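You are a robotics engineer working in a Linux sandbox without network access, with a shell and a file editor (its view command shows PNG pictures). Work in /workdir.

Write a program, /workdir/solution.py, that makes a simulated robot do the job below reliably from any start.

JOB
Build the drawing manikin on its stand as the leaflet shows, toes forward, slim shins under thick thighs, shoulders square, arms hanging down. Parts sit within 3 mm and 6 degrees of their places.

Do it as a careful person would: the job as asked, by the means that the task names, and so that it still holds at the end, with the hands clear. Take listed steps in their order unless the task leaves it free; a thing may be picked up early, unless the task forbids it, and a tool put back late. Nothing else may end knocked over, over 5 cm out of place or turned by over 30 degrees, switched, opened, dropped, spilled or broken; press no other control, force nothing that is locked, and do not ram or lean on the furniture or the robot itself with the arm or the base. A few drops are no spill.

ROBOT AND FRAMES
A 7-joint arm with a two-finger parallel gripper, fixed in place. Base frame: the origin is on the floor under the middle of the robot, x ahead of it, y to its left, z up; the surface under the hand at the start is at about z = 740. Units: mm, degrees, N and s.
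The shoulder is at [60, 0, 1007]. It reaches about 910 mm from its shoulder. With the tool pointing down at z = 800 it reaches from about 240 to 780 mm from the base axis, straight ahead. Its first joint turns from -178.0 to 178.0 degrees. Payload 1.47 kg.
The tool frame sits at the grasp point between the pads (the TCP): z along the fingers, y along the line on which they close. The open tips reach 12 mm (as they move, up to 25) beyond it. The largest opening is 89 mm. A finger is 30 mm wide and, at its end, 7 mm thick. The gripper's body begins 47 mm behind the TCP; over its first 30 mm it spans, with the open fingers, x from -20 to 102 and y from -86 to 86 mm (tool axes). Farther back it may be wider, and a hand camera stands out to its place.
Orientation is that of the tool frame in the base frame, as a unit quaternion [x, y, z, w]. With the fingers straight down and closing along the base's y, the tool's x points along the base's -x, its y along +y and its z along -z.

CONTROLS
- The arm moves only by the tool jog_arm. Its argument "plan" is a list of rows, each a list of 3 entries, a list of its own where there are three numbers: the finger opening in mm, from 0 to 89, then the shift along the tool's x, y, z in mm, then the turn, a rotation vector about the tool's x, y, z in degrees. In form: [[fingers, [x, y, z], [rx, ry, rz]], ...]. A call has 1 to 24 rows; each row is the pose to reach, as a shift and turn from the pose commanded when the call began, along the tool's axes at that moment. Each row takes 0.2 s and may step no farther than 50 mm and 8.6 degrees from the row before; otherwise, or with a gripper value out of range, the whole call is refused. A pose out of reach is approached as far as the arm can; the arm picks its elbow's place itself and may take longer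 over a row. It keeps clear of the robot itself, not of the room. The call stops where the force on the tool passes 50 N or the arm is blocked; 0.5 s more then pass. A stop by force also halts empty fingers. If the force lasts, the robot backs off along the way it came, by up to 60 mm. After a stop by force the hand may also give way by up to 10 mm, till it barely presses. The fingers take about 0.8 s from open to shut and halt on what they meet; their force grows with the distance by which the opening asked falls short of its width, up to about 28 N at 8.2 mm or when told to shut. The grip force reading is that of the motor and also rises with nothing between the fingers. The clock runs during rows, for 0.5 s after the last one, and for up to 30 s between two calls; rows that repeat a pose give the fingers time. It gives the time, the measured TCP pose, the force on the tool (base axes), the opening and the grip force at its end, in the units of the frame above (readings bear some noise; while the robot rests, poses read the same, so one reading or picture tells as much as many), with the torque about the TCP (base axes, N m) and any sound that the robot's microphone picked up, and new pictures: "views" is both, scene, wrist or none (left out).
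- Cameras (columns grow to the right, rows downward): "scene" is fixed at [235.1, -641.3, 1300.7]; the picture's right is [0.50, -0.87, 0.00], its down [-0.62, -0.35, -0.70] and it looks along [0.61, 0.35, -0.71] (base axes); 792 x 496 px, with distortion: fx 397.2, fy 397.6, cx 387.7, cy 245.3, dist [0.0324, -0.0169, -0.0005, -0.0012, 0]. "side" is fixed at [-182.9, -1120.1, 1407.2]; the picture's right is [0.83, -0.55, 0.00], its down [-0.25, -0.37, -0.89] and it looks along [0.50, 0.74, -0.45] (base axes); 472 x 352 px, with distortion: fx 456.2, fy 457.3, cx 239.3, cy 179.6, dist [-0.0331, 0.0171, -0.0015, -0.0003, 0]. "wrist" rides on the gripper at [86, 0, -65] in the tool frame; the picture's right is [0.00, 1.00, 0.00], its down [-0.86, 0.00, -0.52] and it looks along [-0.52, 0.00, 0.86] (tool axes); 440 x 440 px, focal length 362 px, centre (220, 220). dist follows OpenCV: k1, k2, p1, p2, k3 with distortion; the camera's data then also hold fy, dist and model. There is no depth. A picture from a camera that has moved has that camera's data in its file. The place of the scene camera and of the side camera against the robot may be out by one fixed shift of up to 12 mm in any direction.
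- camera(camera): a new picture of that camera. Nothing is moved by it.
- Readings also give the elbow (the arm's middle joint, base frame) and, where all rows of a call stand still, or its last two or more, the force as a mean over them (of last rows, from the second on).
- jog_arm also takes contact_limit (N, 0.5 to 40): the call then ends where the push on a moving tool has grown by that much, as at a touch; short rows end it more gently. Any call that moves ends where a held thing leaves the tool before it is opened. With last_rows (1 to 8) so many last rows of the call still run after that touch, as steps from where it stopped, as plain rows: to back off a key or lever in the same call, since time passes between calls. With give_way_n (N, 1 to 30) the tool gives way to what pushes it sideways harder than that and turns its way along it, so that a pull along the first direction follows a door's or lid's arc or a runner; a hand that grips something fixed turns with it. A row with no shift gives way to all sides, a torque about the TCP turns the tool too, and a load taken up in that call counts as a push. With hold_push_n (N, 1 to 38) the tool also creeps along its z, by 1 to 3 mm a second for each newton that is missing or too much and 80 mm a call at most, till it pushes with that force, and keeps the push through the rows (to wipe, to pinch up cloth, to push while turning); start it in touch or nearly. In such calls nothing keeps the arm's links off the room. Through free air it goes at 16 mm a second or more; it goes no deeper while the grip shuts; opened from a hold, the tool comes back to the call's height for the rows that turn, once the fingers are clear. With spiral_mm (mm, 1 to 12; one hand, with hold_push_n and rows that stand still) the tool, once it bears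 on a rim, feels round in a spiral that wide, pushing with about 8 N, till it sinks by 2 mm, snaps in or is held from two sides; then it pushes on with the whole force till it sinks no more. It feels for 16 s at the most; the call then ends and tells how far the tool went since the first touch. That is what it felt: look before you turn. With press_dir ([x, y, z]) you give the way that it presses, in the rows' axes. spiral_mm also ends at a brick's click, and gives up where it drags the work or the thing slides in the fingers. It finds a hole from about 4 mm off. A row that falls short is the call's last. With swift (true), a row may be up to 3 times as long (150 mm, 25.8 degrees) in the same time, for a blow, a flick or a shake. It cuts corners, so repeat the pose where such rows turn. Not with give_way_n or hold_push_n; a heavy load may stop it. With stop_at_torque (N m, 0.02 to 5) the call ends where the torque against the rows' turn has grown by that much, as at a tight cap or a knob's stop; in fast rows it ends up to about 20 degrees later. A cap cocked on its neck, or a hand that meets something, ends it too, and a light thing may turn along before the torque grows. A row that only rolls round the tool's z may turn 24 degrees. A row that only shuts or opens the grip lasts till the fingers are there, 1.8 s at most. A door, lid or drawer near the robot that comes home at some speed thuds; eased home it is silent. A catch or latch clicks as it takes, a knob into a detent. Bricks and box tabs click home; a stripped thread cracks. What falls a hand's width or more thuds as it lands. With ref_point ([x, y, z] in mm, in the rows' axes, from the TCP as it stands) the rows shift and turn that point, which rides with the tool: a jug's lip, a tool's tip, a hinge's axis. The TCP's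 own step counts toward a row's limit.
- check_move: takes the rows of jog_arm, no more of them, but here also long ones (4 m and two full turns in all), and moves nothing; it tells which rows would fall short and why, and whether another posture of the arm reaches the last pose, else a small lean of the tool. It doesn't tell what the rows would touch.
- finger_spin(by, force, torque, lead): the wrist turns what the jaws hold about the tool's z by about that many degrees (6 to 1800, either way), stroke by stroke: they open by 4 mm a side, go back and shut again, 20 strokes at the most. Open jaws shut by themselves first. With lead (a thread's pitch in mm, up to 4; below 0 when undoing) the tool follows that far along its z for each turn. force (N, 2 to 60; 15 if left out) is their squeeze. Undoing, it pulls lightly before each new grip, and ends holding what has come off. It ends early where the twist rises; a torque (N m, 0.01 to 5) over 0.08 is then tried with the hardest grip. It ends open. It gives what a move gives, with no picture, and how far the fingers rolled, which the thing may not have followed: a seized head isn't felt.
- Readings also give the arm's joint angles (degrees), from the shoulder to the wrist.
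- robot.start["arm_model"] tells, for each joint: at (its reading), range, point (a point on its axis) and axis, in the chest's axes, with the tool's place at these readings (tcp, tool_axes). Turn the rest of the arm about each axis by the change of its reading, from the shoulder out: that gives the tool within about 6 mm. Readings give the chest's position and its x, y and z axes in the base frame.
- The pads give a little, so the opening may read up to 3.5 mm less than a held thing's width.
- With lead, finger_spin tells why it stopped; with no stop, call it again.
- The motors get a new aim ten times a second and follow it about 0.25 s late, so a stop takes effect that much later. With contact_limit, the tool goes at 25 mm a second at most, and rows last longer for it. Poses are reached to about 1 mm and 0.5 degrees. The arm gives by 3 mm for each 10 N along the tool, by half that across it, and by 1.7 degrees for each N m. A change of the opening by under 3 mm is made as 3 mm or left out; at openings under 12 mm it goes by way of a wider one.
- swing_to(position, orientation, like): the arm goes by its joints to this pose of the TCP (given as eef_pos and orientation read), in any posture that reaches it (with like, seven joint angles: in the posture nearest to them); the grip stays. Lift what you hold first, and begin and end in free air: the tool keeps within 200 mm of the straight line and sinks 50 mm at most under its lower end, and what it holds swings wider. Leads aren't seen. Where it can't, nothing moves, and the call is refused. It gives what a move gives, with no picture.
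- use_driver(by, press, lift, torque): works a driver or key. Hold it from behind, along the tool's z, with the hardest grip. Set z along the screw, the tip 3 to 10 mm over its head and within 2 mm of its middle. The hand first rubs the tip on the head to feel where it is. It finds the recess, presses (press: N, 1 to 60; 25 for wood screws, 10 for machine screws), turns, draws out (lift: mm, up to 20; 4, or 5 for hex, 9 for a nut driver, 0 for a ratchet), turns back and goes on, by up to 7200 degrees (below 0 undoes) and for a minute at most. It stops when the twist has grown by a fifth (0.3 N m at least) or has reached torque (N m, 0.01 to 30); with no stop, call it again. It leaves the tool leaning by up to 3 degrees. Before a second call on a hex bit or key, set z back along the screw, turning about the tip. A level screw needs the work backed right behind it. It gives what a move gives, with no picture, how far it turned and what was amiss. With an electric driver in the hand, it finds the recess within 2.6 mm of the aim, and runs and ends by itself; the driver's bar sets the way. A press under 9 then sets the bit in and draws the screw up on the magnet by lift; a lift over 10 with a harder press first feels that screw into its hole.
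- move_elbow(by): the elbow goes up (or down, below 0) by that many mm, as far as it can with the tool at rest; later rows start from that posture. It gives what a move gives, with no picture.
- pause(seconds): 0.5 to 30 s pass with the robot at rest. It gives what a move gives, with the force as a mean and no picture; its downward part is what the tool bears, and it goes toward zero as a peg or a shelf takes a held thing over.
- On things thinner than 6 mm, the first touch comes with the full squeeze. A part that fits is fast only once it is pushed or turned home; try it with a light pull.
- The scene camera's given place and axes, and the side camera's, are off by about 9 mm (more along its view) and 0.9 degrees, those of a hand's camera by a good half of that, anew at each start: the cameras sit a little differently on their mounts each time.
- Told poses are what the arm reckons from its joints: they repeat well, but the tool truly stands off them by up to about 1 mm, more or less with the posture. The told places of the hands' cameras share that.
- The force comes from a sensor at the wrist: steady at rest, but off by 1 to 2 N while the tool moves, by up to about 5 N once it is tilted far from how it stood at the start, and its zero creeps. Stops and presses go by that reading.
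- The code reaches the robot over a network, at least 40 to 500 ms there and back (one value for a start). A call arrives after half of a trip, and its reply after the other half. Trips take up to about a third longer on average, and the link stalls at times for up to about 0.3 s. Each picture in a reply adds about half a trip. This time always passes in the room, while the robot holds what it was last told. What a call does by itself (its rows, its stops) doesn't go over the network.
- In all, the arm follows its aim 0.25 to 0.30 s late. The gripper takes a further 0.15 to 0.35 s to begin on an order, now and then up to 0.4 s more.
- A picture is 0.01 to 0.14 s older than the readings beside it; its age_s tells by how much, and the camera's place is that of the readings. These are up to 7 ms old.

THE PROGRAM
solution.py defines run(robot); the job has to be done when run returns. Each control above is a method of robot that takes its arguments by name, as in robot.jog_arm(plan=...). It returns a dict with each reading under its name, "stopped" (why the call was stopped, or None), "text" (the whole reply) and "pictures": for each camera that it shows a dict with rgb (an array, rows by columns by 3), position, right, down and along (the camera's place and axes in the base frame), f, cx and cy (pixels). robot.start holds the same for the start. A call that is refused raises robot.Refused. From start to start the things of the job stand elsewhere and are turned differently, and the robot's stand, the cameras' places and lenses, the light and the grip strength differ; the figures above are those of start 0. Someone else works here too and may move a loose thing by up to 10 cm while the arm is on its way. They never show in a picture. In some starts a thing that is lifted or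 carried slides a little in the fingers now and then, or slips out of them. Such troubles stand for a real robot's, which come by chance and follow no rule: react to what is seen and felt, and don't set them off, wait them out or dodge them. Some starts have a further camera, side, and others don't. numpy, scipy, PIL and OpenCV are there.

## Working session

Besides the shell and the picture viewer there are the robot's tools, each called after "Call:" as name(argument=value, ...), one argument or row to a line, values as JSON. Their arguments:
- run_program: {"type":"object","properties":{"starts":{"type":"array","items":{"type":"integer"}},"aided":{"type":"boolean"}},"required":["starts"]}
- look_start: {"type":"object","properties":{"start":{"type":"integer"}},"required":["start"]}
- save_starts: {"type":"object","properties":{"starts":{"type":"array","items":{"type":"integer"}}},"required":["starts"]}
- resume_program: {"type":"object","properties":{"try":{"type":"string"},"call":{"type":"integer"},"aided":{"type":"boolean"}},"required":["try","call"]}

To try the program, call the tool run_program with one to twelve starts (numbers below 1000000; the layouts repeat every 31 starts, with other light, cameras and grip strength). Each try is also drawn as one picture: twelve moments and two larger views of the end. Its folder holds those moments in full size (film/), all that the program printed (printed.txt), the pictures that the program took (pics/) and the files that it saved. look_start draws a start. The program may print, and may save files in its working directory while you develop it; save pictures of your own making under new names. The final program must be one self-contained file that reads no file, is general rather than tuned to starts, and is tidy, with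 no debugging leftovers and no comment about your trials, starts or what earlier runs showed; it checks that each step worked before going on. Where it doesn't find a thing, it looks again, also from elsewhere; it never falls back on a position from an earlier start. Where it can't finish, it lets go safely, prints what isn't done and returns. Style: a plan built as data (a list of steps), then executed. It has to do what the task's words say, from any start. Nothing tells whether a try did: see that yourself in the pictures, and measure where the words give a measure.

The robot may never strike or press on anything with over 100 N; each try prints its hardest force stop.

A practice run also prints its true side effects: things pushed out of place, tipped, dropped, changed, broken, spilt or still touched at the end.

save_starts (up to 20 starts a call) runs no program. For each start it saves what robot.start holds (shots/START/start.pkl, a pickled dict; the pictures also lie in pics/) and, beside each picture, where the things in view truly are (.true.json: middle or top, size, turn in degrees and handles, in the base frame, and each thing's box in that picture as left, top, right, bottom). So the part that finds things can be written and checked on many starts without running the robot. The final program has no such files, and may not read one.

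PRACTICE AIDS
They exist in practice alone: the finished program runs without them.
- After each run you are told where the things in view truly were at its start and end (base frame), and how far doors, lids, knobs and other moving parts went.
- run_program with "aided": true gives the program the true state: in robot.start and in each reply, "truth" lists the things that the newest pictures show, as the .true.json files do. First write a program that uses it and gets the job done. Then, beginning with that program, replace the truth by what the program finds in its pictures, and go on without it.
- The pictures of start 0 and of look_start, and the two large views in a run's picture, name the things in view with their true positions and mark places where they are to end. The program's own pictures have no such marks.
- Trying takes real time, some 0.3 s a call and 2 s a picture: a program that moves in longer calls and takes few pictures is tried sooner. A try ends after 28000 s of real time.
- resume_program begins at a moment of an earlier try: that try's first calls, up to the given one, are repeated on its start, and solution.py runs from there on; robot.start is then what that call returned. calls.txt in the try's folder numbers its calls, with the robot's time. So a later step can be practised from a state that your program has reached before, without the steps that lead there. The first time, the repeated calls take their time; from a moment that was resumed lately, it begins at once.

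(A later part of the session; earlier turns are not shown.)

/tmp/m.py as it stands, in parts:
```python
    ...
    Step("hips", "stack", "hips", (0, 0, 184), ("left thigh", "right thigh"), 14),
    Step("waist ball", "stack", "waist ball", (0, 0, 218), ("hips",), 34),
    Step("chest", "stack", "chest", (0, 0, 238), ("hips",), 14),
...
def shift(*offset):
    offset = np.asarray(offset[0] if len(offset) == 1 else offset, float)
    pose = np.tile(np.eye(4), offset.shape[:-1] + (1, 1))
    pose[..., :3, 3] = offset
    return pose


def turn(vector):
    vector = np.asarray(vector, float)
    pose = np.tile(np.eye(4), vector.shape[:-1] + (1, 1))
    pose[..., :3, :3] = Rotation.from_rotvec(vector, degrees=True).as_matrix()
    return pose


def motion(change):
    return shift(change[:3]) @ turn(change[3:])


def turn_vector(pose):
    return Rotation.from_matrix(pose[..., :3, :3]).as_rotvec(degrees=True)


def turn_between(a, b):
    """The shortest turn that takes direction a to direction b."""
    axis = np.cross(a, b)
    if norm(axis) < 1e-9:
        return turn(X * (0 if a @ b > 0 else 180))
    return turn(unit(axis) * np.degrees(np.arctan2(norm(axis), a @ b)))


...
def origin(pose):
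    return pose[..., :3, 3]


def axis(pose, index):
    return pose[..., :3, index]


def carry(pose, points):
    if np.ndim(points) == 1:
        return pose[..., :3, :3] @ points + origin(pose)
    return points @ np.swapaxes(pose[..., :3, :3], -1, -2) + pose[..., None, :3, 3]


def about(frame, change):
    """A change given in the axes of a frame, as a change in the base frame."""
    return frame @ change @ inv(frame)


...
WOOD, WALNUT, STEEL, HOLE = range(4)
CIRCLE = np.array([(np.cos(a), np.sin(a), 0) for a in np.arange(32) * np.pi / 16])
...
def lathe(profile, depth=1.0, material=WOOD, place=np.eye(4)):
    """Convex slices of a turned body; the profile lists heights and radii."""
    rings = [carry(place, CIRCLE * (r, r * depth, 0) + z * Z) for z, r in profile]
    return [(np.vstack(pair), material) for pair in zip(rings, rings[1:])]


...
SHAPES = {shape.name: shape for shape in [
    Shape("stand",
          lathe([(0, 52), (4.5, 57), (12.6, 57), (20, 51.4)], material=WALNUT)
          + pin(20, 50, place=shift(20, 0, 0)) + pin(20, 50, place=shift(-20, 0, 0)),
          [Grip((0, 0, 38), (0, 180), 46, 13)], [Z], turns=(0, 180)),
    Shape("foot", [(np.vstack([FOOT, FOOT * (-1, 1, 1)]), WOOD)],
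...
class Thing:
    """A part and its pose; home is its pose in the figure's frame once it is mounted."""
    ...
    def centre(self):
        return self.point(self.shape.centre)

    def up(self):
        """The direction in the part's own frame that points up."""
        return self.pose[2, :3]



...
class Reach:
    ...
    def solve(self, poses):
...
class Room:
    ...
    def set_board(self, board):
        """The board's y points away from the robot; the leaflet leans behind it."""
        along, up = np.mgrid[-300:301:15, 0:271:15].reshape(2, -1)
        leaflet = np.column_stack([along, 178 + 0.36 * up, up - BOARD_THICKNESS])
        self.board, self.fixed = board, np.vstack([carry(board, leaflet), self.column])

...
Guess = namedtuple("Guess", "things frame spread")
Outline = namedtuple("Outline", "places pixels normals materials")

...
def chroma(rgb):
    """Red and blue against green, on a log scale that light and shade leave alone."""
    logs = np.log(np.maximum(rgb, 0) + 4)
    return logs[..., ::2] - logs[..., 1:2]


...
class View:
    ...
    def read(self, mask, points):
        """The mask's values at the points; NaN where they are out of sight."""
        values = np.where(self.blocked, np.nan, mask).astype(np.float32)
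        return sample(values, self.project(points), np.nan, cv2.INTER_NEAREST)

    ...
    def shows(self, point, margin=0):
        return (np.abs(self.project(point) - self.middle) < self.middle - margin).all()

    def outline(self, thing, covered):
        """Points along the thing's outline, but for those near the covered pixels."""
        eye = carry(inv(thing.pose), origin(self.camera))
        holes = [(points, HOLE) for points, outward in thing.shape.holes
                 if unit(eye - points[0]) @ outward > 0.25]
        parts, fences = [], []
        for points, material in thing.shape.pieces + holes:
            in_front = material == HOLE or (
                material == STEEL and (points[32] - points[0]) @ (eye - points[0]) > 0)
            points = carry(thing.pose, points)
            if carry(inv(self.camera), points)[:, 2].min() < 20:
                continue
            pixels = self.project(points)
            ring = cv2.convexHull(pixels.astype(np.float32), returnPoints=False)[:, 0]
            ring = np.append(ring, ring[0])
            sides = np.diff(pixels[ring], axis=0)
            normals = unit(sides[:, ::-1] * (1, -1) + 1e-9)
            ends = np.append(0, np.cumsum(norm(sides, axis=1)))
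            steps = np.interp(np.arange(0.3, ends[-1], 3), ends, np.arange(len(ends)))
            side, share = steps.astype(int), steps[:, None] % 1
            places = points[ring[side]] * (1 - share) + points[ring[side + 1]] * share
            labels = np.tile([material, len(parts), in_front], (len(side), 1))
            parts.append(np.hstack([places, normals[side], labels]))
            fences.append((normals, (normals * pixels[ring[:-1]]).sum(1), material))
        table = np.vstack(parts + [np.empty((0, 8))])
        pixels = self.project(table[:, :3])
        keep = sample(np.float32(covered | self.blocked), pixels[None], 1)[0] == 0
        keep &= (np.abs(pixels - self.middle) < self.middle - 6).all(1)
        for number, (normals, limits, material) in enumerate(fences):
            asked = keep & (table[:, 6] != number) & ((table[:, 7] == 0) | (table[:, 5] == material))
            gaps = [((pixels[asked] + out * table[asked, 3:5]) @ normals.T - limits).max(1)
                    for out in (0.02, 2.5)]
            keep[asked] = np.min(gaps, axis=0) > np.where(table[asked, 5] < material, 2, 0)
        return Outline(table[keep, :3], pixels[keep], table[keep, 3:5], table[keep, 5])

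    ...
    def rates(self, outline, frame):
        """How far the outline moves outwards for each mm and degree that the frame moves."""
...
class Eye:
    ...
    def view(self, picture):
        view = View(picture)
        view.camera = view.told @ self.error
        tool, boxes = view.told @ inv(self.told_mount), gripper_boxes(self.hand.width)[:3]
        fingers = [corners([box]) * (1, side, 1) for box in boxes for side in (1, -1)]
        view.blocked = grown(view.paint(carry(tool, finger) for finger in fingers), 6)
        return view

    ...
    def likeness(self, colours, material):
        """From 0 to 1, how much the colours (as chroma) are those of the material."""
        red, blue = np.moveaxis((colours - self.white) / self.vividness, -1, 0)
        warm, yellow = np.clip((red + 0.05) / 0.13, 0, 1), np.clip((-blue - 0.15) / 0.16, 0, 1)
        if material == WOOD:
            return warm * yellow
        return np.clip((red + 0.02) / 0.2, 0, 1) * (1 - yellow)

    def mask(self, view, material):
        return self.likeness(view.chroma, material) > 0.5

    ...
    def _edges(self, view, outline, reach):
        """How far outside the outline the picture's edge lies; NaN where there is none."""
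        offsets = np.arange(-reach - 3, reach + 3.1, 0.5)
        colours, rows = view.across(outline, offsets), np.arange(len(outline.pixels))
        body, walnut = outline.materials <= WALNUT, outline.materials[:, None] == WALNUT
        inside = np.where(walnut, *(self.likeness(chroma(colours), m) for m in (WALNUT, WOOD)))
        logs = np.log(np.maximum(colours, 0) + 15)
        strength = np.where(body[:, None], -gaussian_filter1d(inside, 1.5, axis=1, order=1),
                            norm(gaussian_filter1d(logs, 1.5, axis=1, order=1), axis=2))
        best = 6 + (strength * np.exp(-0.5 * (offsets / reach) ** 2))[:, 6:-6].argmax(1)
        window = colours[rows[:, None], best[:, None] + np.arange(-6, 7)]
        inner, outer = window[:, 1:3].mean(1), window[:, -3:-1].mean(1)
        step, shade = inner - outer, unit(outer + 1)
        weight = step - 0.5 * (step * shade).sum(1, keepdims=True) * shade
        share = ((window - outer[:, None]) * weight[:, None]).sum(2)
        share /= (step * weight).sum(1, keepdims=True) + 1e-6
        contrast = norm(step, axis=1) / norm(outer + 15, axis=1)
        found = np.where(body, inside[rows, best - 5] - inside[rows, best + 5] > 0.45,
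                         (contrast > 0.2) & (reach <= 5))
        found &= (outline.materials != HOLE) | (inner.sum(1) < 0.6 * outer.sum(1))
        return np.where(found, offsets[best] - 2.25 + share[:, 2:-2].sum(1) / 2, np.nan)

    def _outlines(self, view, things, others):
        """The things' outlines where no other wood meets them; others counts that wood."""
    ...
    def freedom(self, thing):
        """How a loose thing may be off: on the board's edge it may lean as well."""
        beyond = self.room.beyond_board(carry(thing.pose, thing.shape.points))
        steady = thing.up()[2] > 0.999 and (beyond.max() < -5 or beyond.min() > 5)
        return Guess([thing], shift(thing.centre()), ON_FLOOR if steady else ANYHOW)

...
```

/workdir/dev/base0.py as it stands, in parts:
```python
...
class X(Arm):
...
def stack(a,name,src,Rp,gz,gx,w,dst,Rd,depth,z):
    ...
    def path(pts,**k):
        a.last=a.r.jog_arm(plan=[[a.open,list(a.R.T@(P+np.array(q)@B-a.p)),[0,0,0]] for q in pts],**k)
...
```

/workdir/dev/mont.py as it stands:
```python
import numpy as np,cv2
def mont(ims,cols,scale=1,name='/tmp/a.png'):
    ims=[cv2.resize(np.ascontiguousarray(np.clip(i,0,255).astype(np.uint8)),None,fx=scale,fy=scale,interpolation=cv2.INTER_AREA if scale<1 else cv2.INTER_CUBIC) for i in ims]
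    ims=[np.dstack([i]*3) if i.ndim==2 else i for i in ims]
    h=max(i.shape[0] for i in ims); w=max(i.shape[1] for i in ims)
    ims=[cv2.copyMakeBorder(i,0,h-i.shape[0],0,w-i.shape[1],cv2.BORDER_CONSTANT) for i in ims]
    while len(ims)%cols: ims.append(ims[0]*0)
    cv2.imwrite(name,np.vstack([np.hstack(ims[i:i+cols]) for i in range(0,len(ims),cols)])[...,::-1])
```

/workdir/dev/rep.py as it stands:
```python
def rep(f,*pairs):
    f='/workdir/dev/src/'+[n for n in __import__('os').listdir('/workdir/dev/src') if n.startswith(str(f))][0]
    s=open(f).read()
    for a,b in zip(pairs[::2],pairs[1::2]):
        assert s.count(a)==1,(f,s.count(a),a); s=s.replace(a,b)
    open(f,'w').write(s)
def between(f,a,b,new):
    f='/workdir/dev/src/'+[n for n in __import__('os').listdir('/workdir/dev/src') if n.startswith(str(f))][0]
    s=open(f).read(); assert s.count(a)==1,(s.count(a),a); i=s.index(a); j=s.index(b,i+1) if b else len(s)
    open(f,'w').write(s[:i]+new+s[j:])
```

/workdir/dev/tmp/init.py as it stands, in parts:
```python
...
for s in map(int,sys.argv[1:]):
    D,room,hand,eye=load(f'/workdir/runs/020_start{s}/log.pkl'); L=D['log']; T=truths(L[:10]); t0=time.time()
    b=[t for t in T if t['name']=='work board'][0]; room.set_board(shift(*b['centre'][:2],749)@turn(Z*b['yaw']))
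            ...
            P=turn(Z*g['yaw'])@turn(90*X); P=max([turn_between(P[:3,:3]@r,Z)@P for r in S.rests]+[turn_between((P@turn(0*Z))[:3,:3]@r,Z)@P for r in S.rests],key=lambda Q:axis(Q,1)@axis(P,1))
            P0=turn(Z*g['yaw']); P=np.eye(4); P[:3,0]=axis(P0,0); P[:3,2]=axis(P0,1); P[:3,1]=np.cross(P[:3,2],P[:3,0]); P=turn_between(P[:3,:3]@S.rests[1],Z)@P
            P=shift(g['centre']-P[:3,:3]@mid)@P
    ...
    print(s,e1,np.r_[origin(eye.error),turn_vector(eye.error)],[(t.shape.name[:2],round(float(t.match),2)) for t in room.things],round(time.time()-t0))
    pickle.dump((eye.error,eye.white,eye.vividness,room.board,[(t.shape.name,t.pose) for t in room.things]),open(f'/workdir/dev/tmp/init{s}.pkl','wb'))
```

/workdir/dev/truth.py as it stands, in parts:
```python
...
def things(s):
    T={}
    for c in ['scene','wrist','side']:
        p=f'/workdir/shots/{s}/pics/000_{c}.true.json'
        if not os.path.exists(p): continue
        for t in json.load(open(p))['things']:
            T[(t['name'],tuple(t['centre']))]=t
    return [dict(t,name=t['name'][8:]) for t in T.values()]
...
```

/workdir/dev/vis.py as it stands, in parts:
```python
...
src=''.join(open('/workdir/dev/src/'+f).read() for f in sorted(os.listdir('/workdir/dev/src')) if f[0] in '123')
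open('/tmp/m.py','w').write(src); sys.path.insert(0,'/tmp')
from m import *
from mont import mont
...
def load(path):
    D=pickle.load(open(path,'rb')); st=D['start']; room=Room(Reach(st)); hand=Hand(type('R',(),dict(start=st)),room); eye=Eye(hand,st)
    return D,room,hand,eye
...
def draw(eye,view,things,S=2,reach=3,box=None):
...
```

```bash
cd /workdir/dev; export OMP_NUM_THREADS=1; python - <<'E'
s=open('vis.py').read()
s=s.replace("open('/tmp/m.py','w').write(src); sys.path.insert(0,'/tmp')\nfrom m import *","for a,b in getattr(sys,'PATCH',[]): assert a in src,a; src=src.replace(a,b)\nopen(f'/tmp/m{os.getpid()}.py','w').write(src); exec(compile(src,f'/tmp/m{os.getpid()}.py','exec'))")
open('vis.py','w').write(s)
s=open('tmp/init.py').read()
s=s.replace("P[:3,2]=axis(P0,1);","P[:3,2]=axis(P0,1)*np.sign(axis(P0,1)@axis(room.board,1));").replace("P=turn_between(P[:3,:3]@S.rests[1],Z)@P","P=turn_between(P[:3,:3]@S.rests[int(P[2,1]<0)],Z)@P")
s+='''    if s in(13,4): mont([draw(eye,V[i],[stand],3,3,700) for i in (10,11,12,13)],2,name=f'/tmp/a{s}.png')
'''
open('tmp/init.py','w').write(s)
E
(python tmp/init.py 30 8 9 3 > /tmp/o1 &  python tmp/init.py 21 13 1 4 > /tmp/o2; wait); cat /tmp/o1 /tmp/o2 | cut -c1-330
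```

```text
30 [ 3.91 -0.34 -8.28 -0.37 -0.44 -0.04] [ 3.92 -0.49 -7.54 -0.4  -0.45 -0.03] [('st', 0.51), ('fo', 0.92), ('sh', 0.89), ('th', 0.94), ('fo', 0.89), ('th', 0.94), ('hi', 0.81), ('wa', 0.97), ('ch', 0.87), ('he', 0.99), ('ar', 0.8), ('ar', 0.89)] 15
8 [-1.08 -0.18 -4.77 -0.18  0.46 -0.27] [-1.15  0.08 -4.11 -0.19  0.47 -0.28] [('st', 0.61), ('fo', 0.92), ('sh', 0.89), ('th', 0.94), ('fo', 0.94), ('sh', 0.76), ('th', 0.93), ('hi', 0.87), ('wa', 0.99), ('ch', 0.89), ('he', 1.0), ('ar', 0.86), ('ar', 0.82)] 16
9 [ 2.89  2.09  8.65  0.66 -0.91 -0.61] [ 2.05  2.38  9.43  0.64 -0.79 -0.58] [('st', 0.53), ('fo', 0.95), ('sh', 0.93), ('th', 0.94), ('fo', 0.85), ('sh', 0.9), ('th', 0.94), ('hi', 0.84), ('wa', 0.99), ('ch', 0.84), ('he', 0.99), ('ar', 0.84), ('ar', 0.87)] 17
3 [ 4.07  2.47  9.71 -0.77  0.04  0.23] [ 3.82  2.64 10.39 -0.79  0.06  0.17] [('st', 0.52), ('fo', 0.88), ('sh', 0.9), ('th', 0.92), ('fo', 0.94), ('sh', 0.92), ('th', 0.95), ('hi', 0.81), ('wa', 0.96), ('ch', 0.84), ('he', 0.97), ('ar', 0.84), ('ar', 0.82)] 16
21 [-2.74  0.59 -1.3  -0.09  0.34  0.31] [-2.78  0.73 -1.06 -0.08  0.35  0.3 ] [('st', 0.6), ('fo', 0.9), ('sh', 0.93), ('th', 0.93), ('fo', 0.92), ('sh', 0.92), ('th', 0.87), ('hi', 0.87), ('wa', 0.95), ('he', 0.99), ('ar', 0.84), ('ar', 0.89)] 14
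13 [-1.21  0.42  1.57 -0.46  0.77 -0.31] [-1.27  0.67  2.16 -0.42  0.78 -0.29] [('st', 0.47), ('fo', 0.93), ('sh', 0.92), ('th', 0.92), ('fo', 0.93), ('sh', 0.9), ('th', 0.88), ('hi', 0.88), ('wa', 0.99), ('ch', 0.82), ('he', 0.98), ('ar', 0.81), ('ar', 0.87)] 16
1 [-1.56  4.72 -3.08 -0.09  0.4   0.04] [-1.76  4.87 -2.44 -0.09  0.41  0.08] [('st', 0.54), ('fo', 0.91), ('sh', 0.92), ('th', 0.93), ('fo', 0.98), ('sh', 0.92), ('th', 0.92), ('hi', 0.87), ('wa', 1.0), ('ch', 0.91), ('he', 0.99), ('ar', 0.82), ('ar', 0.81)] 17
4 [ 0.78 -3.33  1.28  0.03  0.47  0.05] [ 0.44 -2.97  2.04  0.07  0.54  0.07] [('st', 0.62), ('fo', 0.92), ('sh', 0.9), ('th', 0.94), ('fo', 0.91), ('sh', 0.92), ('th', 0.95), ('hi', 0.89), ('wa', 0.98), ('ch', 0.85), ('ar', 0.88), ('ar', 0.89)] 16
```

View /tmp/a13.png

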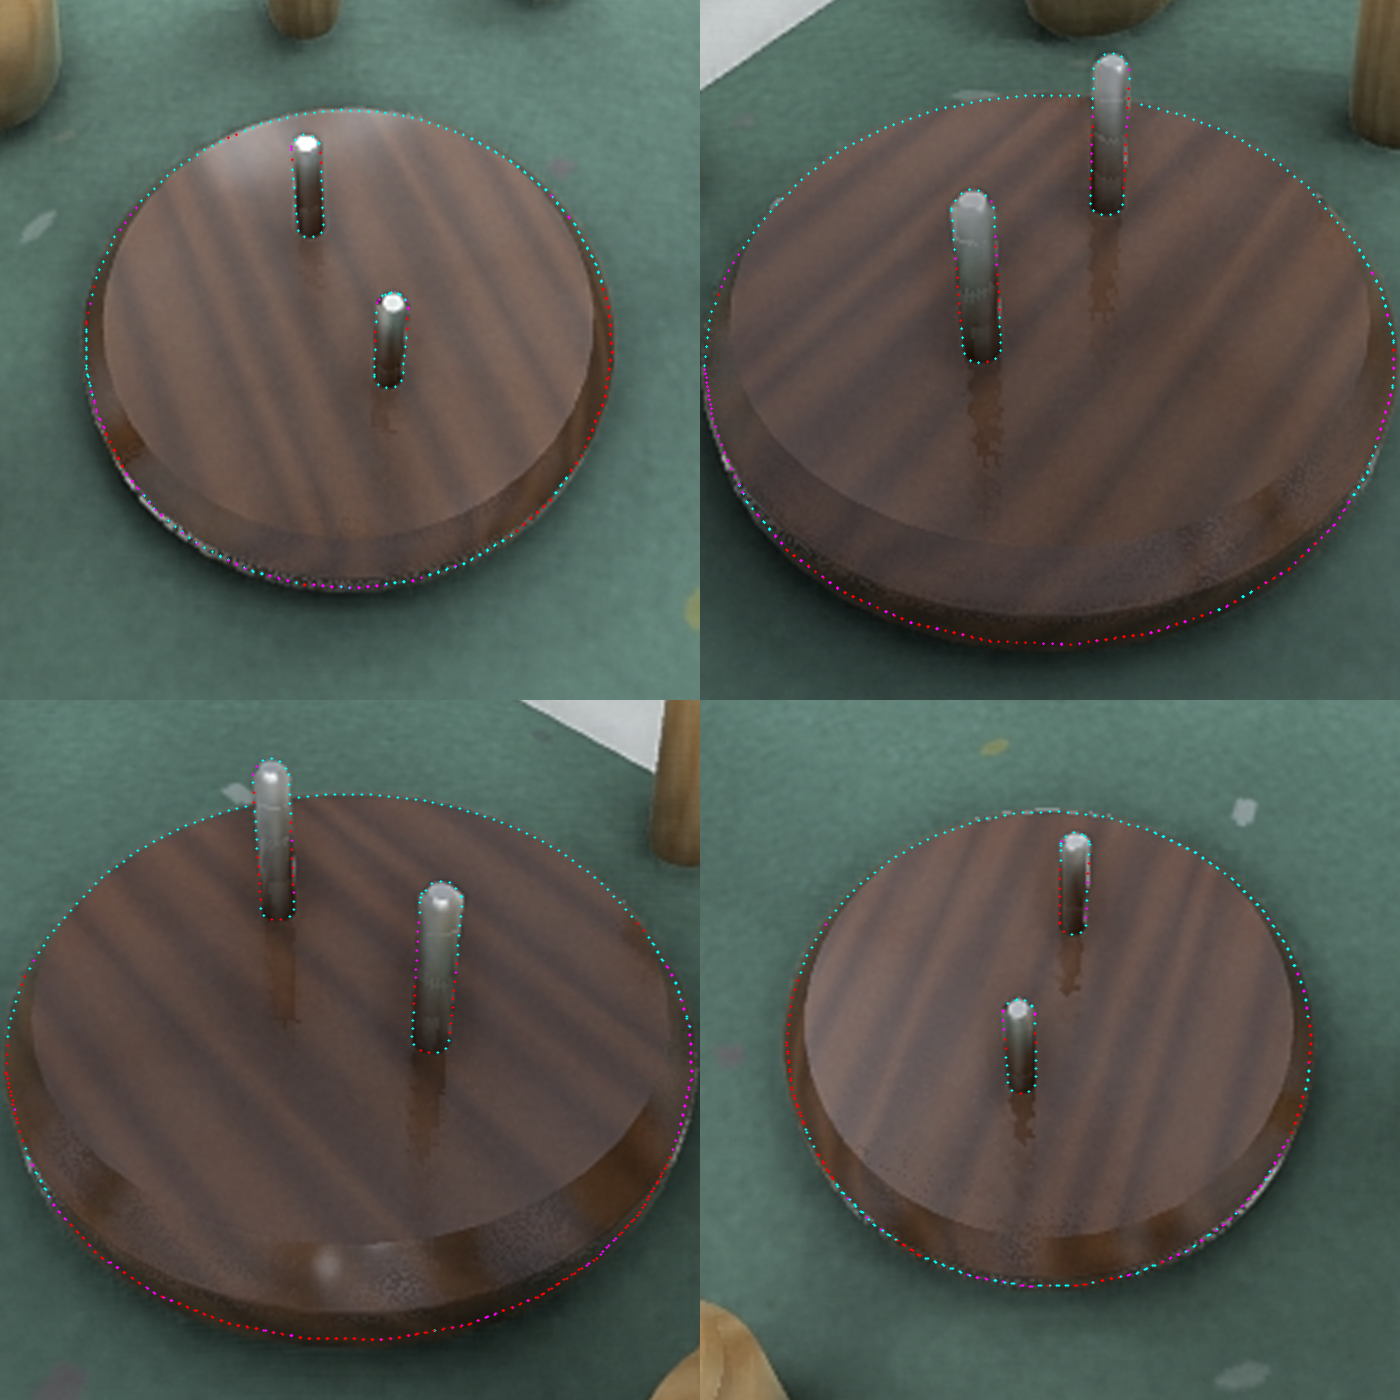

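```bash
cd /workdir/dev; export OMP_NUM_THREADS=1; python - <<'E'
from rep import *
between(3,"        logs = np.log(np.maximum(colours, 0) + 15)","        best = 6",'''        tints = np.dstack([chroma(colours), 0.3 * np.log(np.maximum(colours.sum(2), 0) + 30)])
        strength = np.where(body[:, None], -gaussian_filter1d(inside, 1.5, axis=1, order=1),
                            norm(gaussian_filter1d(tints, 1.5, axis=1, order=1), axis=2))
''')
between(3,"        contrast = norm(step, axis=1)","        found &= (outline.materials != HOLE)",'''        contrast = norm(tints[rows, best - 4] - tints[rows, best + 4], axis=1)
        found = np.where(body, inside[rows, best - 5] - inside[rows, best + 5] > 0.45,
                         (contrast > 0.12) & (reach <= 5))
''')
rep(3,"weight = step - 0.5 * (step","weight = step - 0.8 * (step","np.clip((red + 0.02) / 0.2, 0, 1) * (1 - yellow)","np.clip((red + 0.15) / 0.3, 0, 1) * (1 - yellow)",
"self.likeness(view.chroma, material) > 0.5","self.likeness(view.chroma, material) > (0.5 if material == WOOD else 0.8)")
E
cat > refit.py <<'E'
import sys; sys.path.insert(0,'/workdir/dev')
sys.PATCH=[('"places pixels normals materials"','"places pixels normals materials ref"'),
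('labels = np.tile([material, len(parts), in_front], (len(side), 1))','labels = np.c_[np.tile([material, len(parts), in_front], (len(side), 1)),ring[side]+base,ring[side+1]+base,share]'),
('        for points, material in thing.shape.pieces + holes:\n','        bases=thing.shape.bases\n        for points, material in thing.shape.pieces + holes:\n            base=bases[id(points)]\n'),
('np.empty((0, 8))','np.empty((0, 11))'),('table[keep, 5])','table[keep, 5],table[keep,8:])')]+eval(__import__('os').environ.get('PATCH','[]'))
from vis import *
import json
P0=json.load(open('/workdir/dev/shapes.json'))
def build(n,p):
    pr=np.reshape(p['prof'],(-1,3 if n=='foot' else 2)); holes=[]; k=p.get('k',[1])[0]
    def pn(a,b,place=np.eye(4)): return lathe([(a,p['pin'][1]),(b-1.8,p['pin'][1]),(b,p['pin'][1]-1.1)],material=STEEL,place=place)
    def hl(c,o): return [(carry(shift(c)@turn_between(Z,o),CIRCLE*p['hole'][-1]),o)]
    if n=='foot': pc=[(np.vstack([pr,pr*(-1,1,1)]),WOOD)]; holes=hl((0,0,16),Z)
    else: pc=lathe(pr,k,WALNUT if n=='stand' else WOOD)
    if n=='stand': pc+=pn(20,p['pin'][0],shift(p['pin'][2],0,0))+pn(20,p['pin'][0],shift(-p['pin'][2],0,0))
    elif n=='arm': pc+=pn(9.5,p['pin'][0],shift(0,0,p['pin'][2])@turn(-90*Y))
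    elif 'pin' in p: pc+=pn(pr[-1,0],p['pin'][0])
    if n=='waist ball': holes=hl((0,0,20),Z)
    if n=='chest': holes=hl((p['hole'][0],0,p['hole'][1]),X)+hl((-p['hole'][0],0,p['hole'][1]),-X)
    return pc,holes
def verts(n,p): pc,h=build(n,p); return np.vstack([a for a,_ in pc+h])
def pack(p): return np.hstack([np.ravel(v) for v in p.values()])
def unpack(n,x):
    p={};i=0
    for k,v in P0[n].items(): m=np.size(v); p[k]=x[i:i+m].reshape(np.shape(v)); i+=m
    return p
def sigma(n):
    p={k:np.full(np.shape(v),1.0) for k,v in P0[n].items()}
    if n=='foot':
        z=np.array(P0[n]['prof'])[:,2]; p['prof'][(z==0)|(z==16),2]=.01
    else: p['prof'][0,0]=p['prof'][-1,0]=.01
    if 'k' in p: p['k'][0]=.03
    if n=='stand': p['pin'][[0,2]]=.01; p['prof'][1:3,1]=.05
    if n in('shin','thigh','hips','chest'): p['pin'][0]=.3
    return pack(p)
def install(n,p):
    S=SHAPES[n]; S.pieces,S.holes=build(n,p); S.bases={}; b=0
    for a,_ in S.pieces+S.holes: S.bases[id(a)]=b; b+=len(a)
x={n:pack(P0[n]) for n in P0}; x0=dict(x); off={}; K=0
for n in P0: off[n]=slice(K,K+len(x[n])); K+=len(x[n])
KS=K; sig=[sigma(n) for n in P0]; DS=[]
for s in (4,30,8,9,1,13,21,3):
    D,room,hand,eye=load(f'/workdir/runs/020_start{s}/log.pkl'); eye.error,eye.white,eye.vividness,b,T=pickle.load(open(f'/workdir/dev/tmp/init{s}.pkl','rb')); room.set_board(b)
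    room.things=[Thing(SHAPES[n],p) for n,p in T]; V=[eye.view(l['pic']) for l in D['log'][10:]]
    d=dict(s=s,eye=eye,V=V,k=K,G=[eye.freedom(t) for t in room.things]); K+=6+6*len(T)+4*len(V); DS.append(d)
    sig+=[[5,5,5,1,1,1]]+[g.spread for g in d['G']]+[(.35,.35,.35,.2)]*len(V)
sig=np.hstack(sig); tot=np.zeros(K); NIT=int(sys.argv[1])
for it in range(NIT):
    reach=3 if it<NIT-3 else 2; dV={}
    for n in P0:
        install(n,unpack(n,x[n])); v0=verts(n,unpack(n,x[n])); dV[n]=np.stack([(verts(n,unpack(n,x[n]+e*1e-3))-v0)/1e-3 for e in np.eye(len(x[n]))],2)
    H=np.diag(sig**-2.); g=-tot/sig**2; st={}
    for d in DS:
        eye=d['eye']; T=eye.room.things
        for j,v in enumerate(d['V']):
            kv=d['k']+6+6*len(T)+4*j; v.camera=shift(tot[kv:kv+3])@v.told@eye.error
            for t,o in eye._outlines(v,T,np.zeros((440,440),np.uint8)):
                n=t.shape.name; i=T.index(t); m=eye._edges(v,o,reach)-tot[kv+3]
                for mat in set(o.materials): st.setdefault((n,int(mat)),[]).append(m[o.materials==mat])
                a,b,sh=o.ref.T; dv=dV[n][a.astype(int)]*(1-sh[:,None,None])+dV[n][b.astype(int)]*sh[:,None,None]
                J=np.hstack([np.einsum('ni,nik->nk',v.rates(o,t.pose)[:,:3],dv),-v.rates(o,v.camera),v.rates(o,d['G'][i].frame),-v.rates(o,np.eye(4))[:,:3],np.ones((len(m),1))])
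                ix=np.r_[off[n],d['k']:d['k']+6,d['k']+6+6*i:d['k']+12+6*i,kv:kv+4]; w=np.nan_to_num(1/(1+(m/(.3*reach))**2))
                H[np.ix_(ix,ix)]+=J.T*w@J; g[ix]+=J.T*w@np.nan_to_num(m)
    c=np.linalg.solve(H,g)*(1.3 if it<NIT-1 else 1); tot+=c
    for n in P0: x[n]=x[n]+c[off[n]]
    for d in DS:
        d['eye'].error=d['eye'].error@motion(c[d['k']:d['k']+6])
        for i,G in enumerate(d['G']): G.things[0].pose=about(G.frame,motion(c[d['k']+6+6*i:][:6]))@G.things[0].pose
print({k:(len(m:=np.hstack(v)),round(float(np.mean(np.abs(m)<1.3)),2),round(float(np.nanmedian(np.abs(m))),2)) for k,v in st.items()})
for d in DS:
    J=tot[d['k']+6+6*len(d['G']):][:4*len(d['V'])].reshape(-1,4); print(d['s'],np.r_[origin(d['eye'].error),turn_vector(d['eye'].error)],J.std(0),J[:,3].mean().round(2),np.mean([origin(t.pose)[2] for t in d['eye'].room.things if t.up()[2]>.999 and origin(t.pose)[2]>745]).round(2))
out={n:{k:np.round(v,2 if k!='k' else 3).tolist() for k,v in unpack(n,x[n]).items()} for n in P0}
json.dump(out,open('/workdir/dev/shapes_out.json','w'))
if len(sys.argv)>2:
    for n in out: print(n,out[n])
    for d in DS: e=d['eye']; pickle.dump((e.error,e.white,e.vividness,e.room.board,[(t.shape.name,t.pose) for t in e.room.things]),open(f'/workdir/dev/tmp/init{d["s"]}.pkl','wb'))
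    ims=[]
    for n in sys.argv[2].split(','):
        for d in DS[1:5]:
            t=[t for t in d['eye'].room.things if t.shape.name==n][0]; vs=sorted([v for v in d['V'] if v.shows(t.centre(),150)],key=lambda v:norm(origin(v.camera)-t.centre()))
            ims.append(draw(d['eye'],vs[len(ims)%2],[t],3,2,480))
    mont(ims,4)
E
python - <<'E'
import json
L=lambda *a:[list(x) for x in a]
S=dict(stand=dict(prof=L((0,52),(4.5,57),(12.6,57),(20,51.4)),pin=[50,2.9,20]),
foot=dict(prof=L((6.5,10.7,0),(9.1,4.4,0),(9.8,-22.2,0),(5.1,-34.2,0),(6.5,11.5,11.8),(8.8,7.1,13.5),(9.7,-10,11.7),(10.1,-23.1,8.6),(5.3,-34.5,3.9),(5.9,7.4,16),(6.5,5.8,16),(7.2,-7.2,16),(8.5,-28.9,6.1)),hole=[3.1]),
shin=dict(prof=L((0,5.2),(1,6.1),(6,7.8),(46.9,10.65),(52.6,9.5),(57.9,7.7),(63.2,9.4),(67.4,8.9),(70,6.7)),pin=[84,2.9]),
thigh=dict(prof=L((0,7),(1.3,8.25),(4.5,9.7),(51.5,13.9),(56.6,12.55),(62,9.55),(69.2,12.1),(74.4,11.3),(78,8.5)),pin=[92,2.9]),
hips=dict(prof=L((0,27),(2.6,30.6),(6,34.1),(21.2,31.7),(34,23)),k=[.58],pin=[68,2.9]),
chest=dict(prof=L((0,18.5),(2.6,21.1),(11.1,24.8),(35.3,30.7),(40,31.1),(53.7,30.7),(62,19.2)),k=[.65],pin=[76,2.9],hole=[31,47.3,3.1]),
head=dict(prof=L((0,7.75),(9.2,7.2),(15.5,11.5),(29,15.1),(35,15.7),(44.7,13.2),(48.7,9.15),(53,3))),
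arm=dict(prof=L((0,2),(6,6.5),(15.1,7.1),(21.9,5.6),(24.3,5.1),(55.4,8.2),(61.2,7.4),(64.4,6.5),(68,7.8),(78.8,6.7),(102.4,9),(106.7,9.2),(115.7,7.4),(122.8,10),(126.2,9.9),(130.4,8.55),(136.5,1.5)),pin=[27,2.9,127]))
S['waist ball']=dict(prof=L((0,10.5),(5.4,15.05),(14.6,15.05),(20,10.5)),hole=[3.1])
json.dump(S,open('shapes.json','w'))
E
time python refit.py 10 hips,chest,foot
```

```text
{('stand', 1): (21700, 0.65, 0.23), ('stand', 2): (4722, 0.73, 0.41), ('foot', 0): (7025, 0.97, 0.23), ('foot', 3): (1014, 0.92, 0.24), ('shin', 0): (9301, 0.98, 0.16), ('shin', 2): (1872, 0.75, 0.26), ('thigh', 0): (12016, 0.98, 0.15), ('chest', 0): (7550, 0.91, 0.2), ('arm', 0): (12263, 0.98, 0.15), ('arm', 2): (1747, 0.74, 0.48), ('hips', 0): (6548, 0.98, 0.15), ('waist ball', 0): (4424, 1.0, 0.16), ('waist ball', 3): (432, 0.94, 0.18), ('hips', 2): (1440, 0.73, 0.22), ('chest', 3): (275, 0.95, 0.22), ('thigh', 2): (2017, 0.75, 0.23), ('chest', 2): (928, 0.72, 0.25), ('head', 0): (4107, 0.99, 0.17)}
4 [ 0.43 -2.59  1.41  0.15  0.56  0.04] [0.2  0.18 0.14 0.09] -0.02 748.2
30 [ 3.92 -0.27 -7.77 -0.35 -0.43 -0.04] [0.19 0.23 0.21 0.08] -0.05 748.6
8 [-1.05  0.6  -5.23 -0.09  0.46 -0.26] [0.2  0.16 0.19 0.1 ] -0.07 748.3
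9 [ 2.13  2.71  8.74  0.73 -0.81 -0.6 ] [0.16 0.22 0.15 0.11] -0.04 748.72
1 [-1.87  5.12 -3.1  -0.    0.42  0.07] [0.13 0.16 0.17 0.08] -0.04 748.82
13 [-1.29  0.81  1.8  -0.35  0.78 -0.27] [0.21 0.16 0.18 0.08] -0.08 749.14
21 [-2.77  0.87 -1.46 -0.02  0.35  0.29] [0.19 0.2  0.22 0.09] -0.03 748.68
3 [ 3.78  2.88  9.5  -0.72  0.06  0.16] [0.19 0.19 0.28 0.09] -0.03 748.75
stand {'prof': [[-0.0, 52.13], [3.2, 57.52], [12.46, 57.91], [20.0, 52.15]], 'pin': [50.0, 2.91, 20.0]}
foot {'prof': [[6.37, 11.03, 0.01], [9.35, 4.54, 0.0], [10.11, -23.47, 0.0], [5.43, -35.2, 0.0], [6.81, 11.98, 11.17], [8.99, 7.12, 13.85], [9.57, -10.12, 12.21], [10.47, -23.5, 8.41], [5.28, -34.95, 4.25], [6.19, 8.0, 16.0], [6.44, 5.8, 16.0], [7.68, -7.13, 16.0], [7.92, -31.19, 5.42]], 'hole': [3.01]}
shin {'prof': [[0.0, 5.2], [0.17, 6.85], [3.71, 7.95], [44.94, 10.95], [50.14, 10.26], [57.28, 7.79], [62.86, 9.68], [66.96, 9.08], [70.0, 6.94]], 'pin': [84.06, 2.94]}
thigh {'prof': [[0.0, 7.0], [0.23, 8.85], [3.75, 9.98], [50.11, 14.17], [54.48, 13.54], [61.79, 10.0], [68.73, 12.38], [74.19, 11.59], [78.0, 8.88]], 'pin': [92.07, 2.98]}
hips {'prof': [[-0.0, 30.24], [2.26, 33.66], [4.15, 35.09], [19.5, 32.64], [34.0, 23.4]], 'k': [0.585], 'pin': [68.02, 2.99]}
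chest {'prof': [[-0.0, 19.39], [2.06, 22.06], [10.72, 25.42], [35.59, 31.57], [40.4, 31.75], [53.68, 31.4], [62.0, 20.3]], 'k': [0.648], 'pin': [76.04, 2.96], 'hole': [31.41, 46.9, 3.1]}
head {'prof': [[-0.0, 8.06], [9.51, 7.47], [15.67, 11.89], [31.15, 15.77], [36.44, 15.88], [45.31, 13.59], [48.72, 10.62], [53.0, 4.38]]}
arm {'prof': [[-0.0, 2.26], [5.93, 6.73], [15.41, 7.26], [22.03, 5.84], [24.38, 5.22], [55.19, 8.35], [59.69, 8.06], [67.6, 6.15], [72.58, 7.44], [78.23, 6.6], [103.01, 9.09], [107.97, 9.4], [117.69, 7.65], [124.63, 10.07], [127.47, 10.24], [132.69, 8.65], [136.5, 2.82]], 'pin': [26.72, 2.27, 127.03]}
waist ball {'prof': [[0.0, 10.19], [4.91, 15.28], [14.43, 15.5], [20.0, 11.28]], 'hole': [3.01]}
real	1m41.695s
user	1m39.085s
sys	0m2.116s
```

View /tmp/a.png

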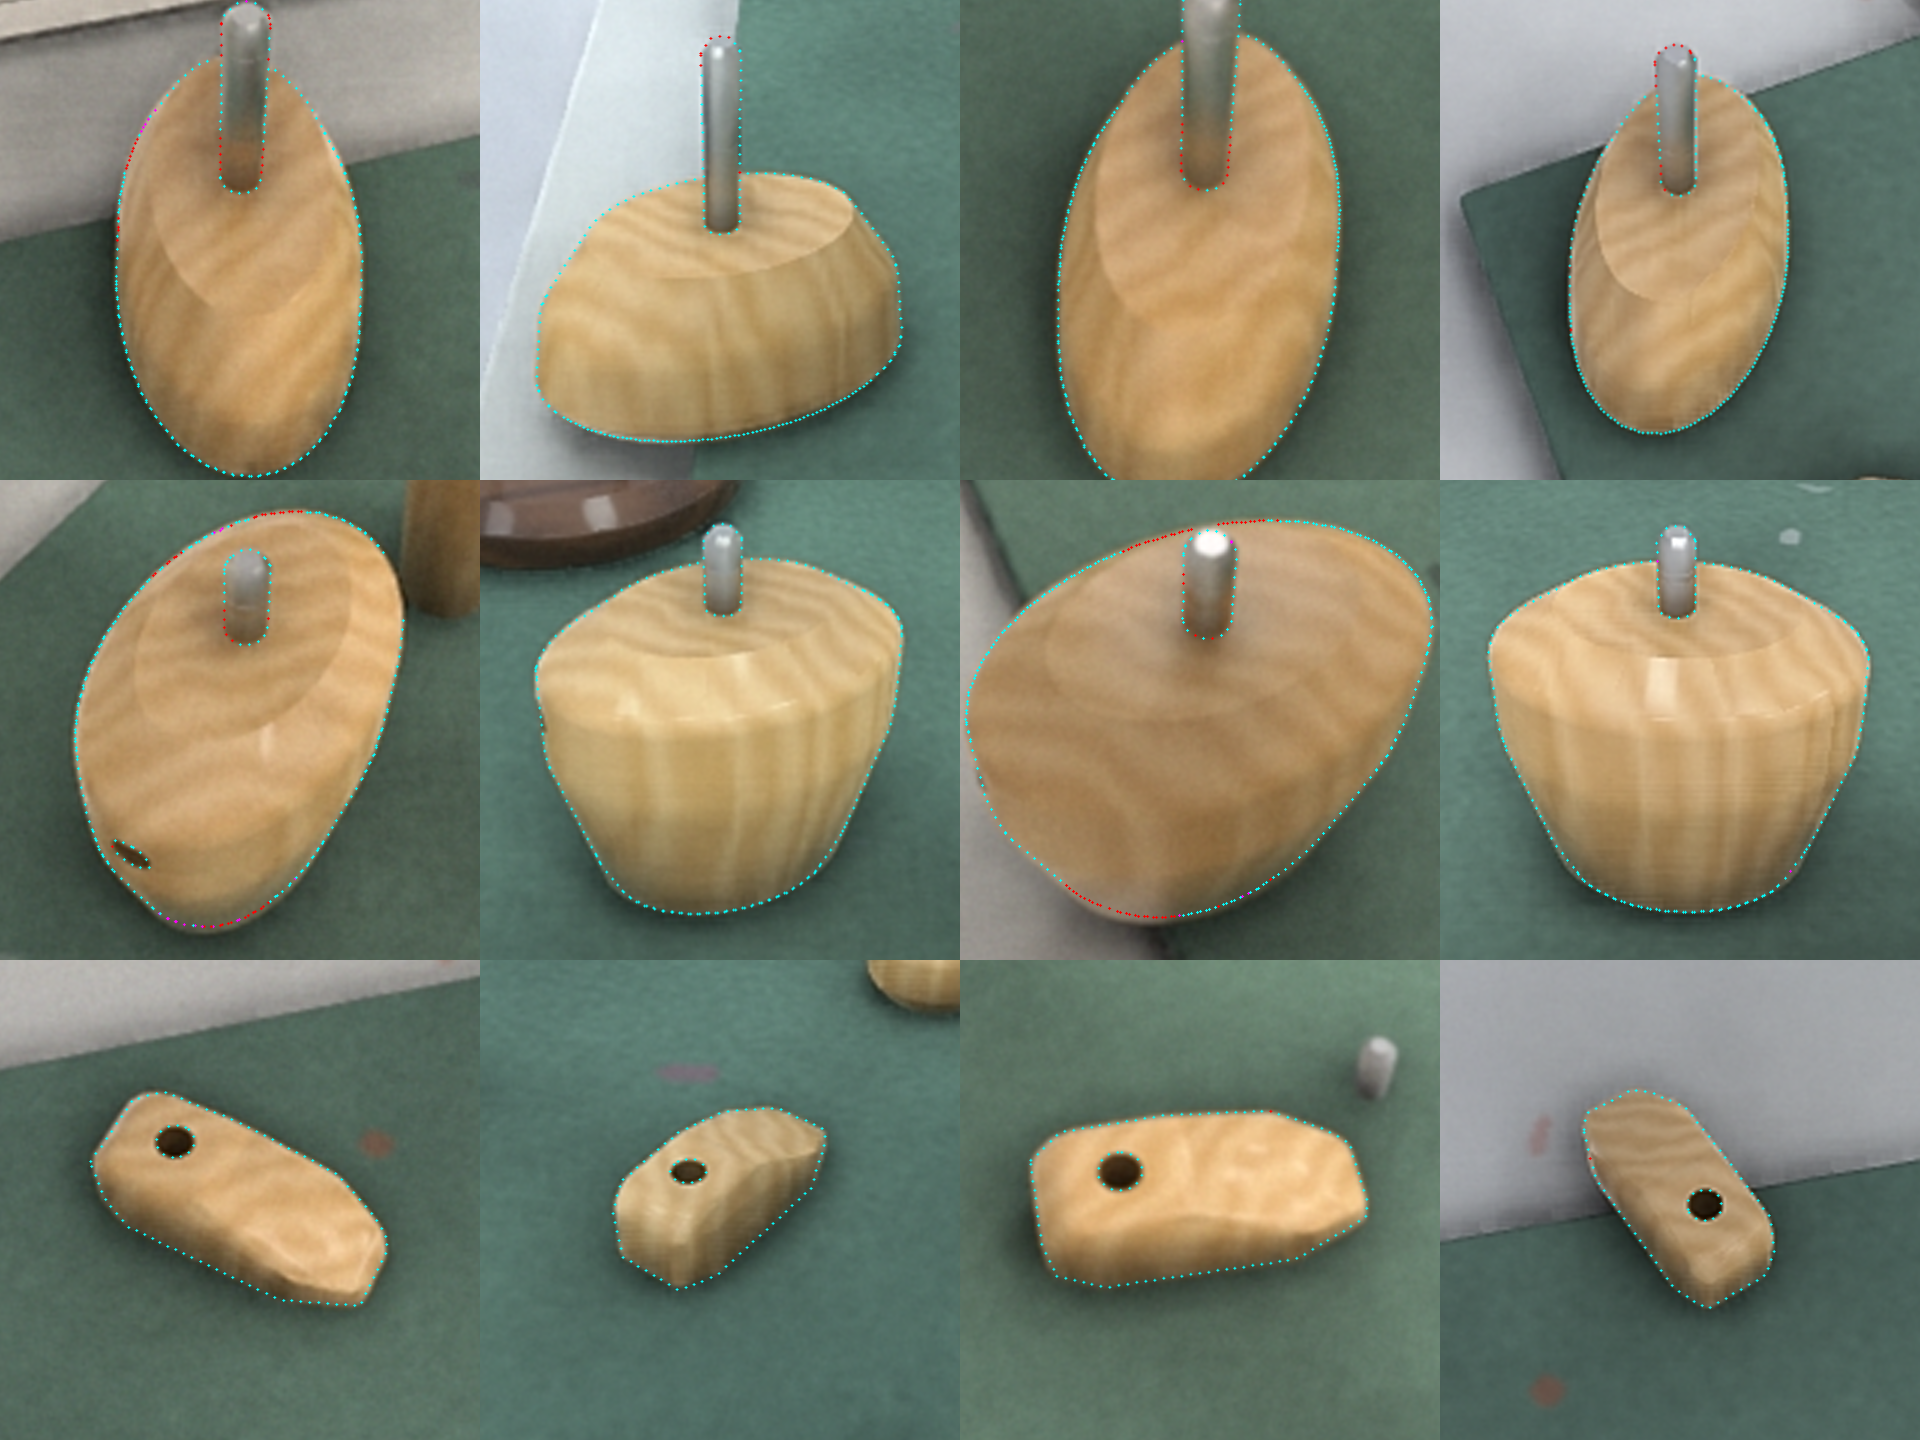

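```bash
cd /workdir/dev; export OMP_NUM_THREADS=1; cp shapes_out.json shapes.json; sed -i "s/ims.append(draw(d\['eye'\],vs\[len(ims)%2\],\[t\],3,2,480))/v=vs[len(ims)%2]; im=draw(d['eye'],v,[t],5,2)[::-1,::-1]; ims.append(cv2.getRectSubPix(np.ascontiguousarray(im),(400,400),tuple(5*v.project(t.point({'arm':(-8,0,120),'stand':(20,0,38)}.get(n,t.shape.centre)))))[::-1,::-1])/" refit.py; python refit.py 8 arm,stand,shin | cut -c1-420
```

```text
{('stand', 1): (21528, 0.66, 0.23), ('stand', 2): (4722, 0.73, 0.41), ('foot', 0): (7005, 0.97, 0.21), ('foot', 3): (1015, 0.92, 0.19), ('shin', 0): (9315, 0.98, 0.15), ('shin', 2): (1868, 0.74, 0.27), ('thigh', 0): (12003, 0.98, 0.15), ('chest', 0): (7519, 0.91, 0.2), ('arm', 0): (12224, 0.98, 0.15), ('arm', 2): (1753, 0.82, 0.44), ('hips', 0): (6527, 0.98, 0.15), ('waist ball', 0): (4422, 1.0, 0.15), ('waist ball',
4 [ 0.45 -2.51  1.18  0.16  0.55  0.03] [0.18 0.15 0.12 0.09] -0.05 748.28
30 [ 3.93 -0.31 -7.85 -0.34 -0.43 -0.05] [0.16 0.16 0.21 0.08] -0.07 748.47
8 [-1.09  0.7  -5.48 -0.07  0.46 -0.26] [0.17 0.14 0.2  0.1 ] -0.09 748.35
9 [ 2.11  2.73  8.61  0.74 -0.8  -0.59] [0.15 0.19 0.14 0.11] -0.07 748.72
1 [-1.89  5.1  -3.22  0.01  0.42  0.07] [0.1  0.14 0.14 0.07] -0.07 748.73
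13 [-1.3   0.84  1.53 -0.35  0.78 -0.26] [0.14 0.13 0.15 0.08] -0.09 749.17
21 [-2.78  0.9  -1.56 -0.    0.35  0.29] [0.16 0.16 0.21 0.1 ] -0.06 748.65
3 [ 3.8   2.89  9.39 -0.7   0.06  0.16] [0.17 0.16 0.25 0.08] -0.06 748.66
stand {'prof': [[-0.0, 52.65], [3.41, 57.73], [12.16, 58.17], [20.0, 52.24]], 'pin': [50.0, 2.95, 20.0]}
foot {'prof': [[6.51, 11.62, 1.11], [9.33, 4.7, 0.0], [10.11, -23.49, 0.0], [5.44, -35.21, 0.0], [6.61, 11.9, 11.58], [9.1, 7.17, 13.84], [9.44, -10.2, 12.58], [10.51, -23.7, 8.31], [4.69, -35.02, 4.15], [6.29, 8.14, 16.0], [6.79, 5.81, 16.0], [7.74, -7.5, 16.0], [7.18, -32.77, 4.98]], 'hole': [3.03]}
shin {'prof': [[0.0, 5.2], [0.03, 6.86], [3.41, 7.95], [44.56, 10.96], [49.32, 10.45], [57.29, 7.86], [62.8, 9.7], [66.93, 9.09], [70.0, 6.92]], 'pin': [84.02, 2.96]}
thigh {'prof': [[0.0, 7.0], [0.11, 8.87], [3.55, 9.99], [49.94, 14.19], [54.08, 13.66], [61.92, 10.1], [68.71, 12.4], [74.18, 11.61], [78.0, 8.88]], 'pin': [92.07, 2.99]}
hips {'prof': [[-0.0, 30.59], [2.28, 33.82], [4.02, 35.12], [19.36, 32.69], [34.0, 23.38]], 'k': [0.586], 'pin': [67.99, 3.0]}
chest {'prof': [[0.0, 19.57], [2.37, 22.47], [9.95, 25.28], [35.62, 31.61], [40.68, 31.8], [53.7, 31.45], [62.0, 20.37]], 'k': [0.648], 'pin': [76.1, 2.96], 'hole': [31.46, 46.94, 3.12]}
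head {'prof': [[-0.0, 8.03], [9.76, 7.58], [15.87, 11.93], [31.59, 15.84], [36.73, 15.88], [44.92, 13.84], [47.61, 12.08], [53.0, 5.34]]}
arm {'prof': [[-0.0, 2.23], [5.98, 6.74], [15.45, 7.27], [22.15, 5.84], [24.45, 5.23], [55.08, 8.35], [59.31, 8.15], [67.78, 6.17], [72.88, 7.48], [78.15, 6.6], [103.75, 9.16], [108.25, 9.4], [117.82, 7.66], [125.13, 10.19], [127.98, 10.19], [132.85, 8.64], [136.5, 3.11]], 'pin': [26.71, 2.33, 127.14]}
waist ball {'prof': [[0.0, 10.21], [4.9, 15.3], [14.44, 15.52], [20.0, 11.33]], 'hole': [3.02]}
```

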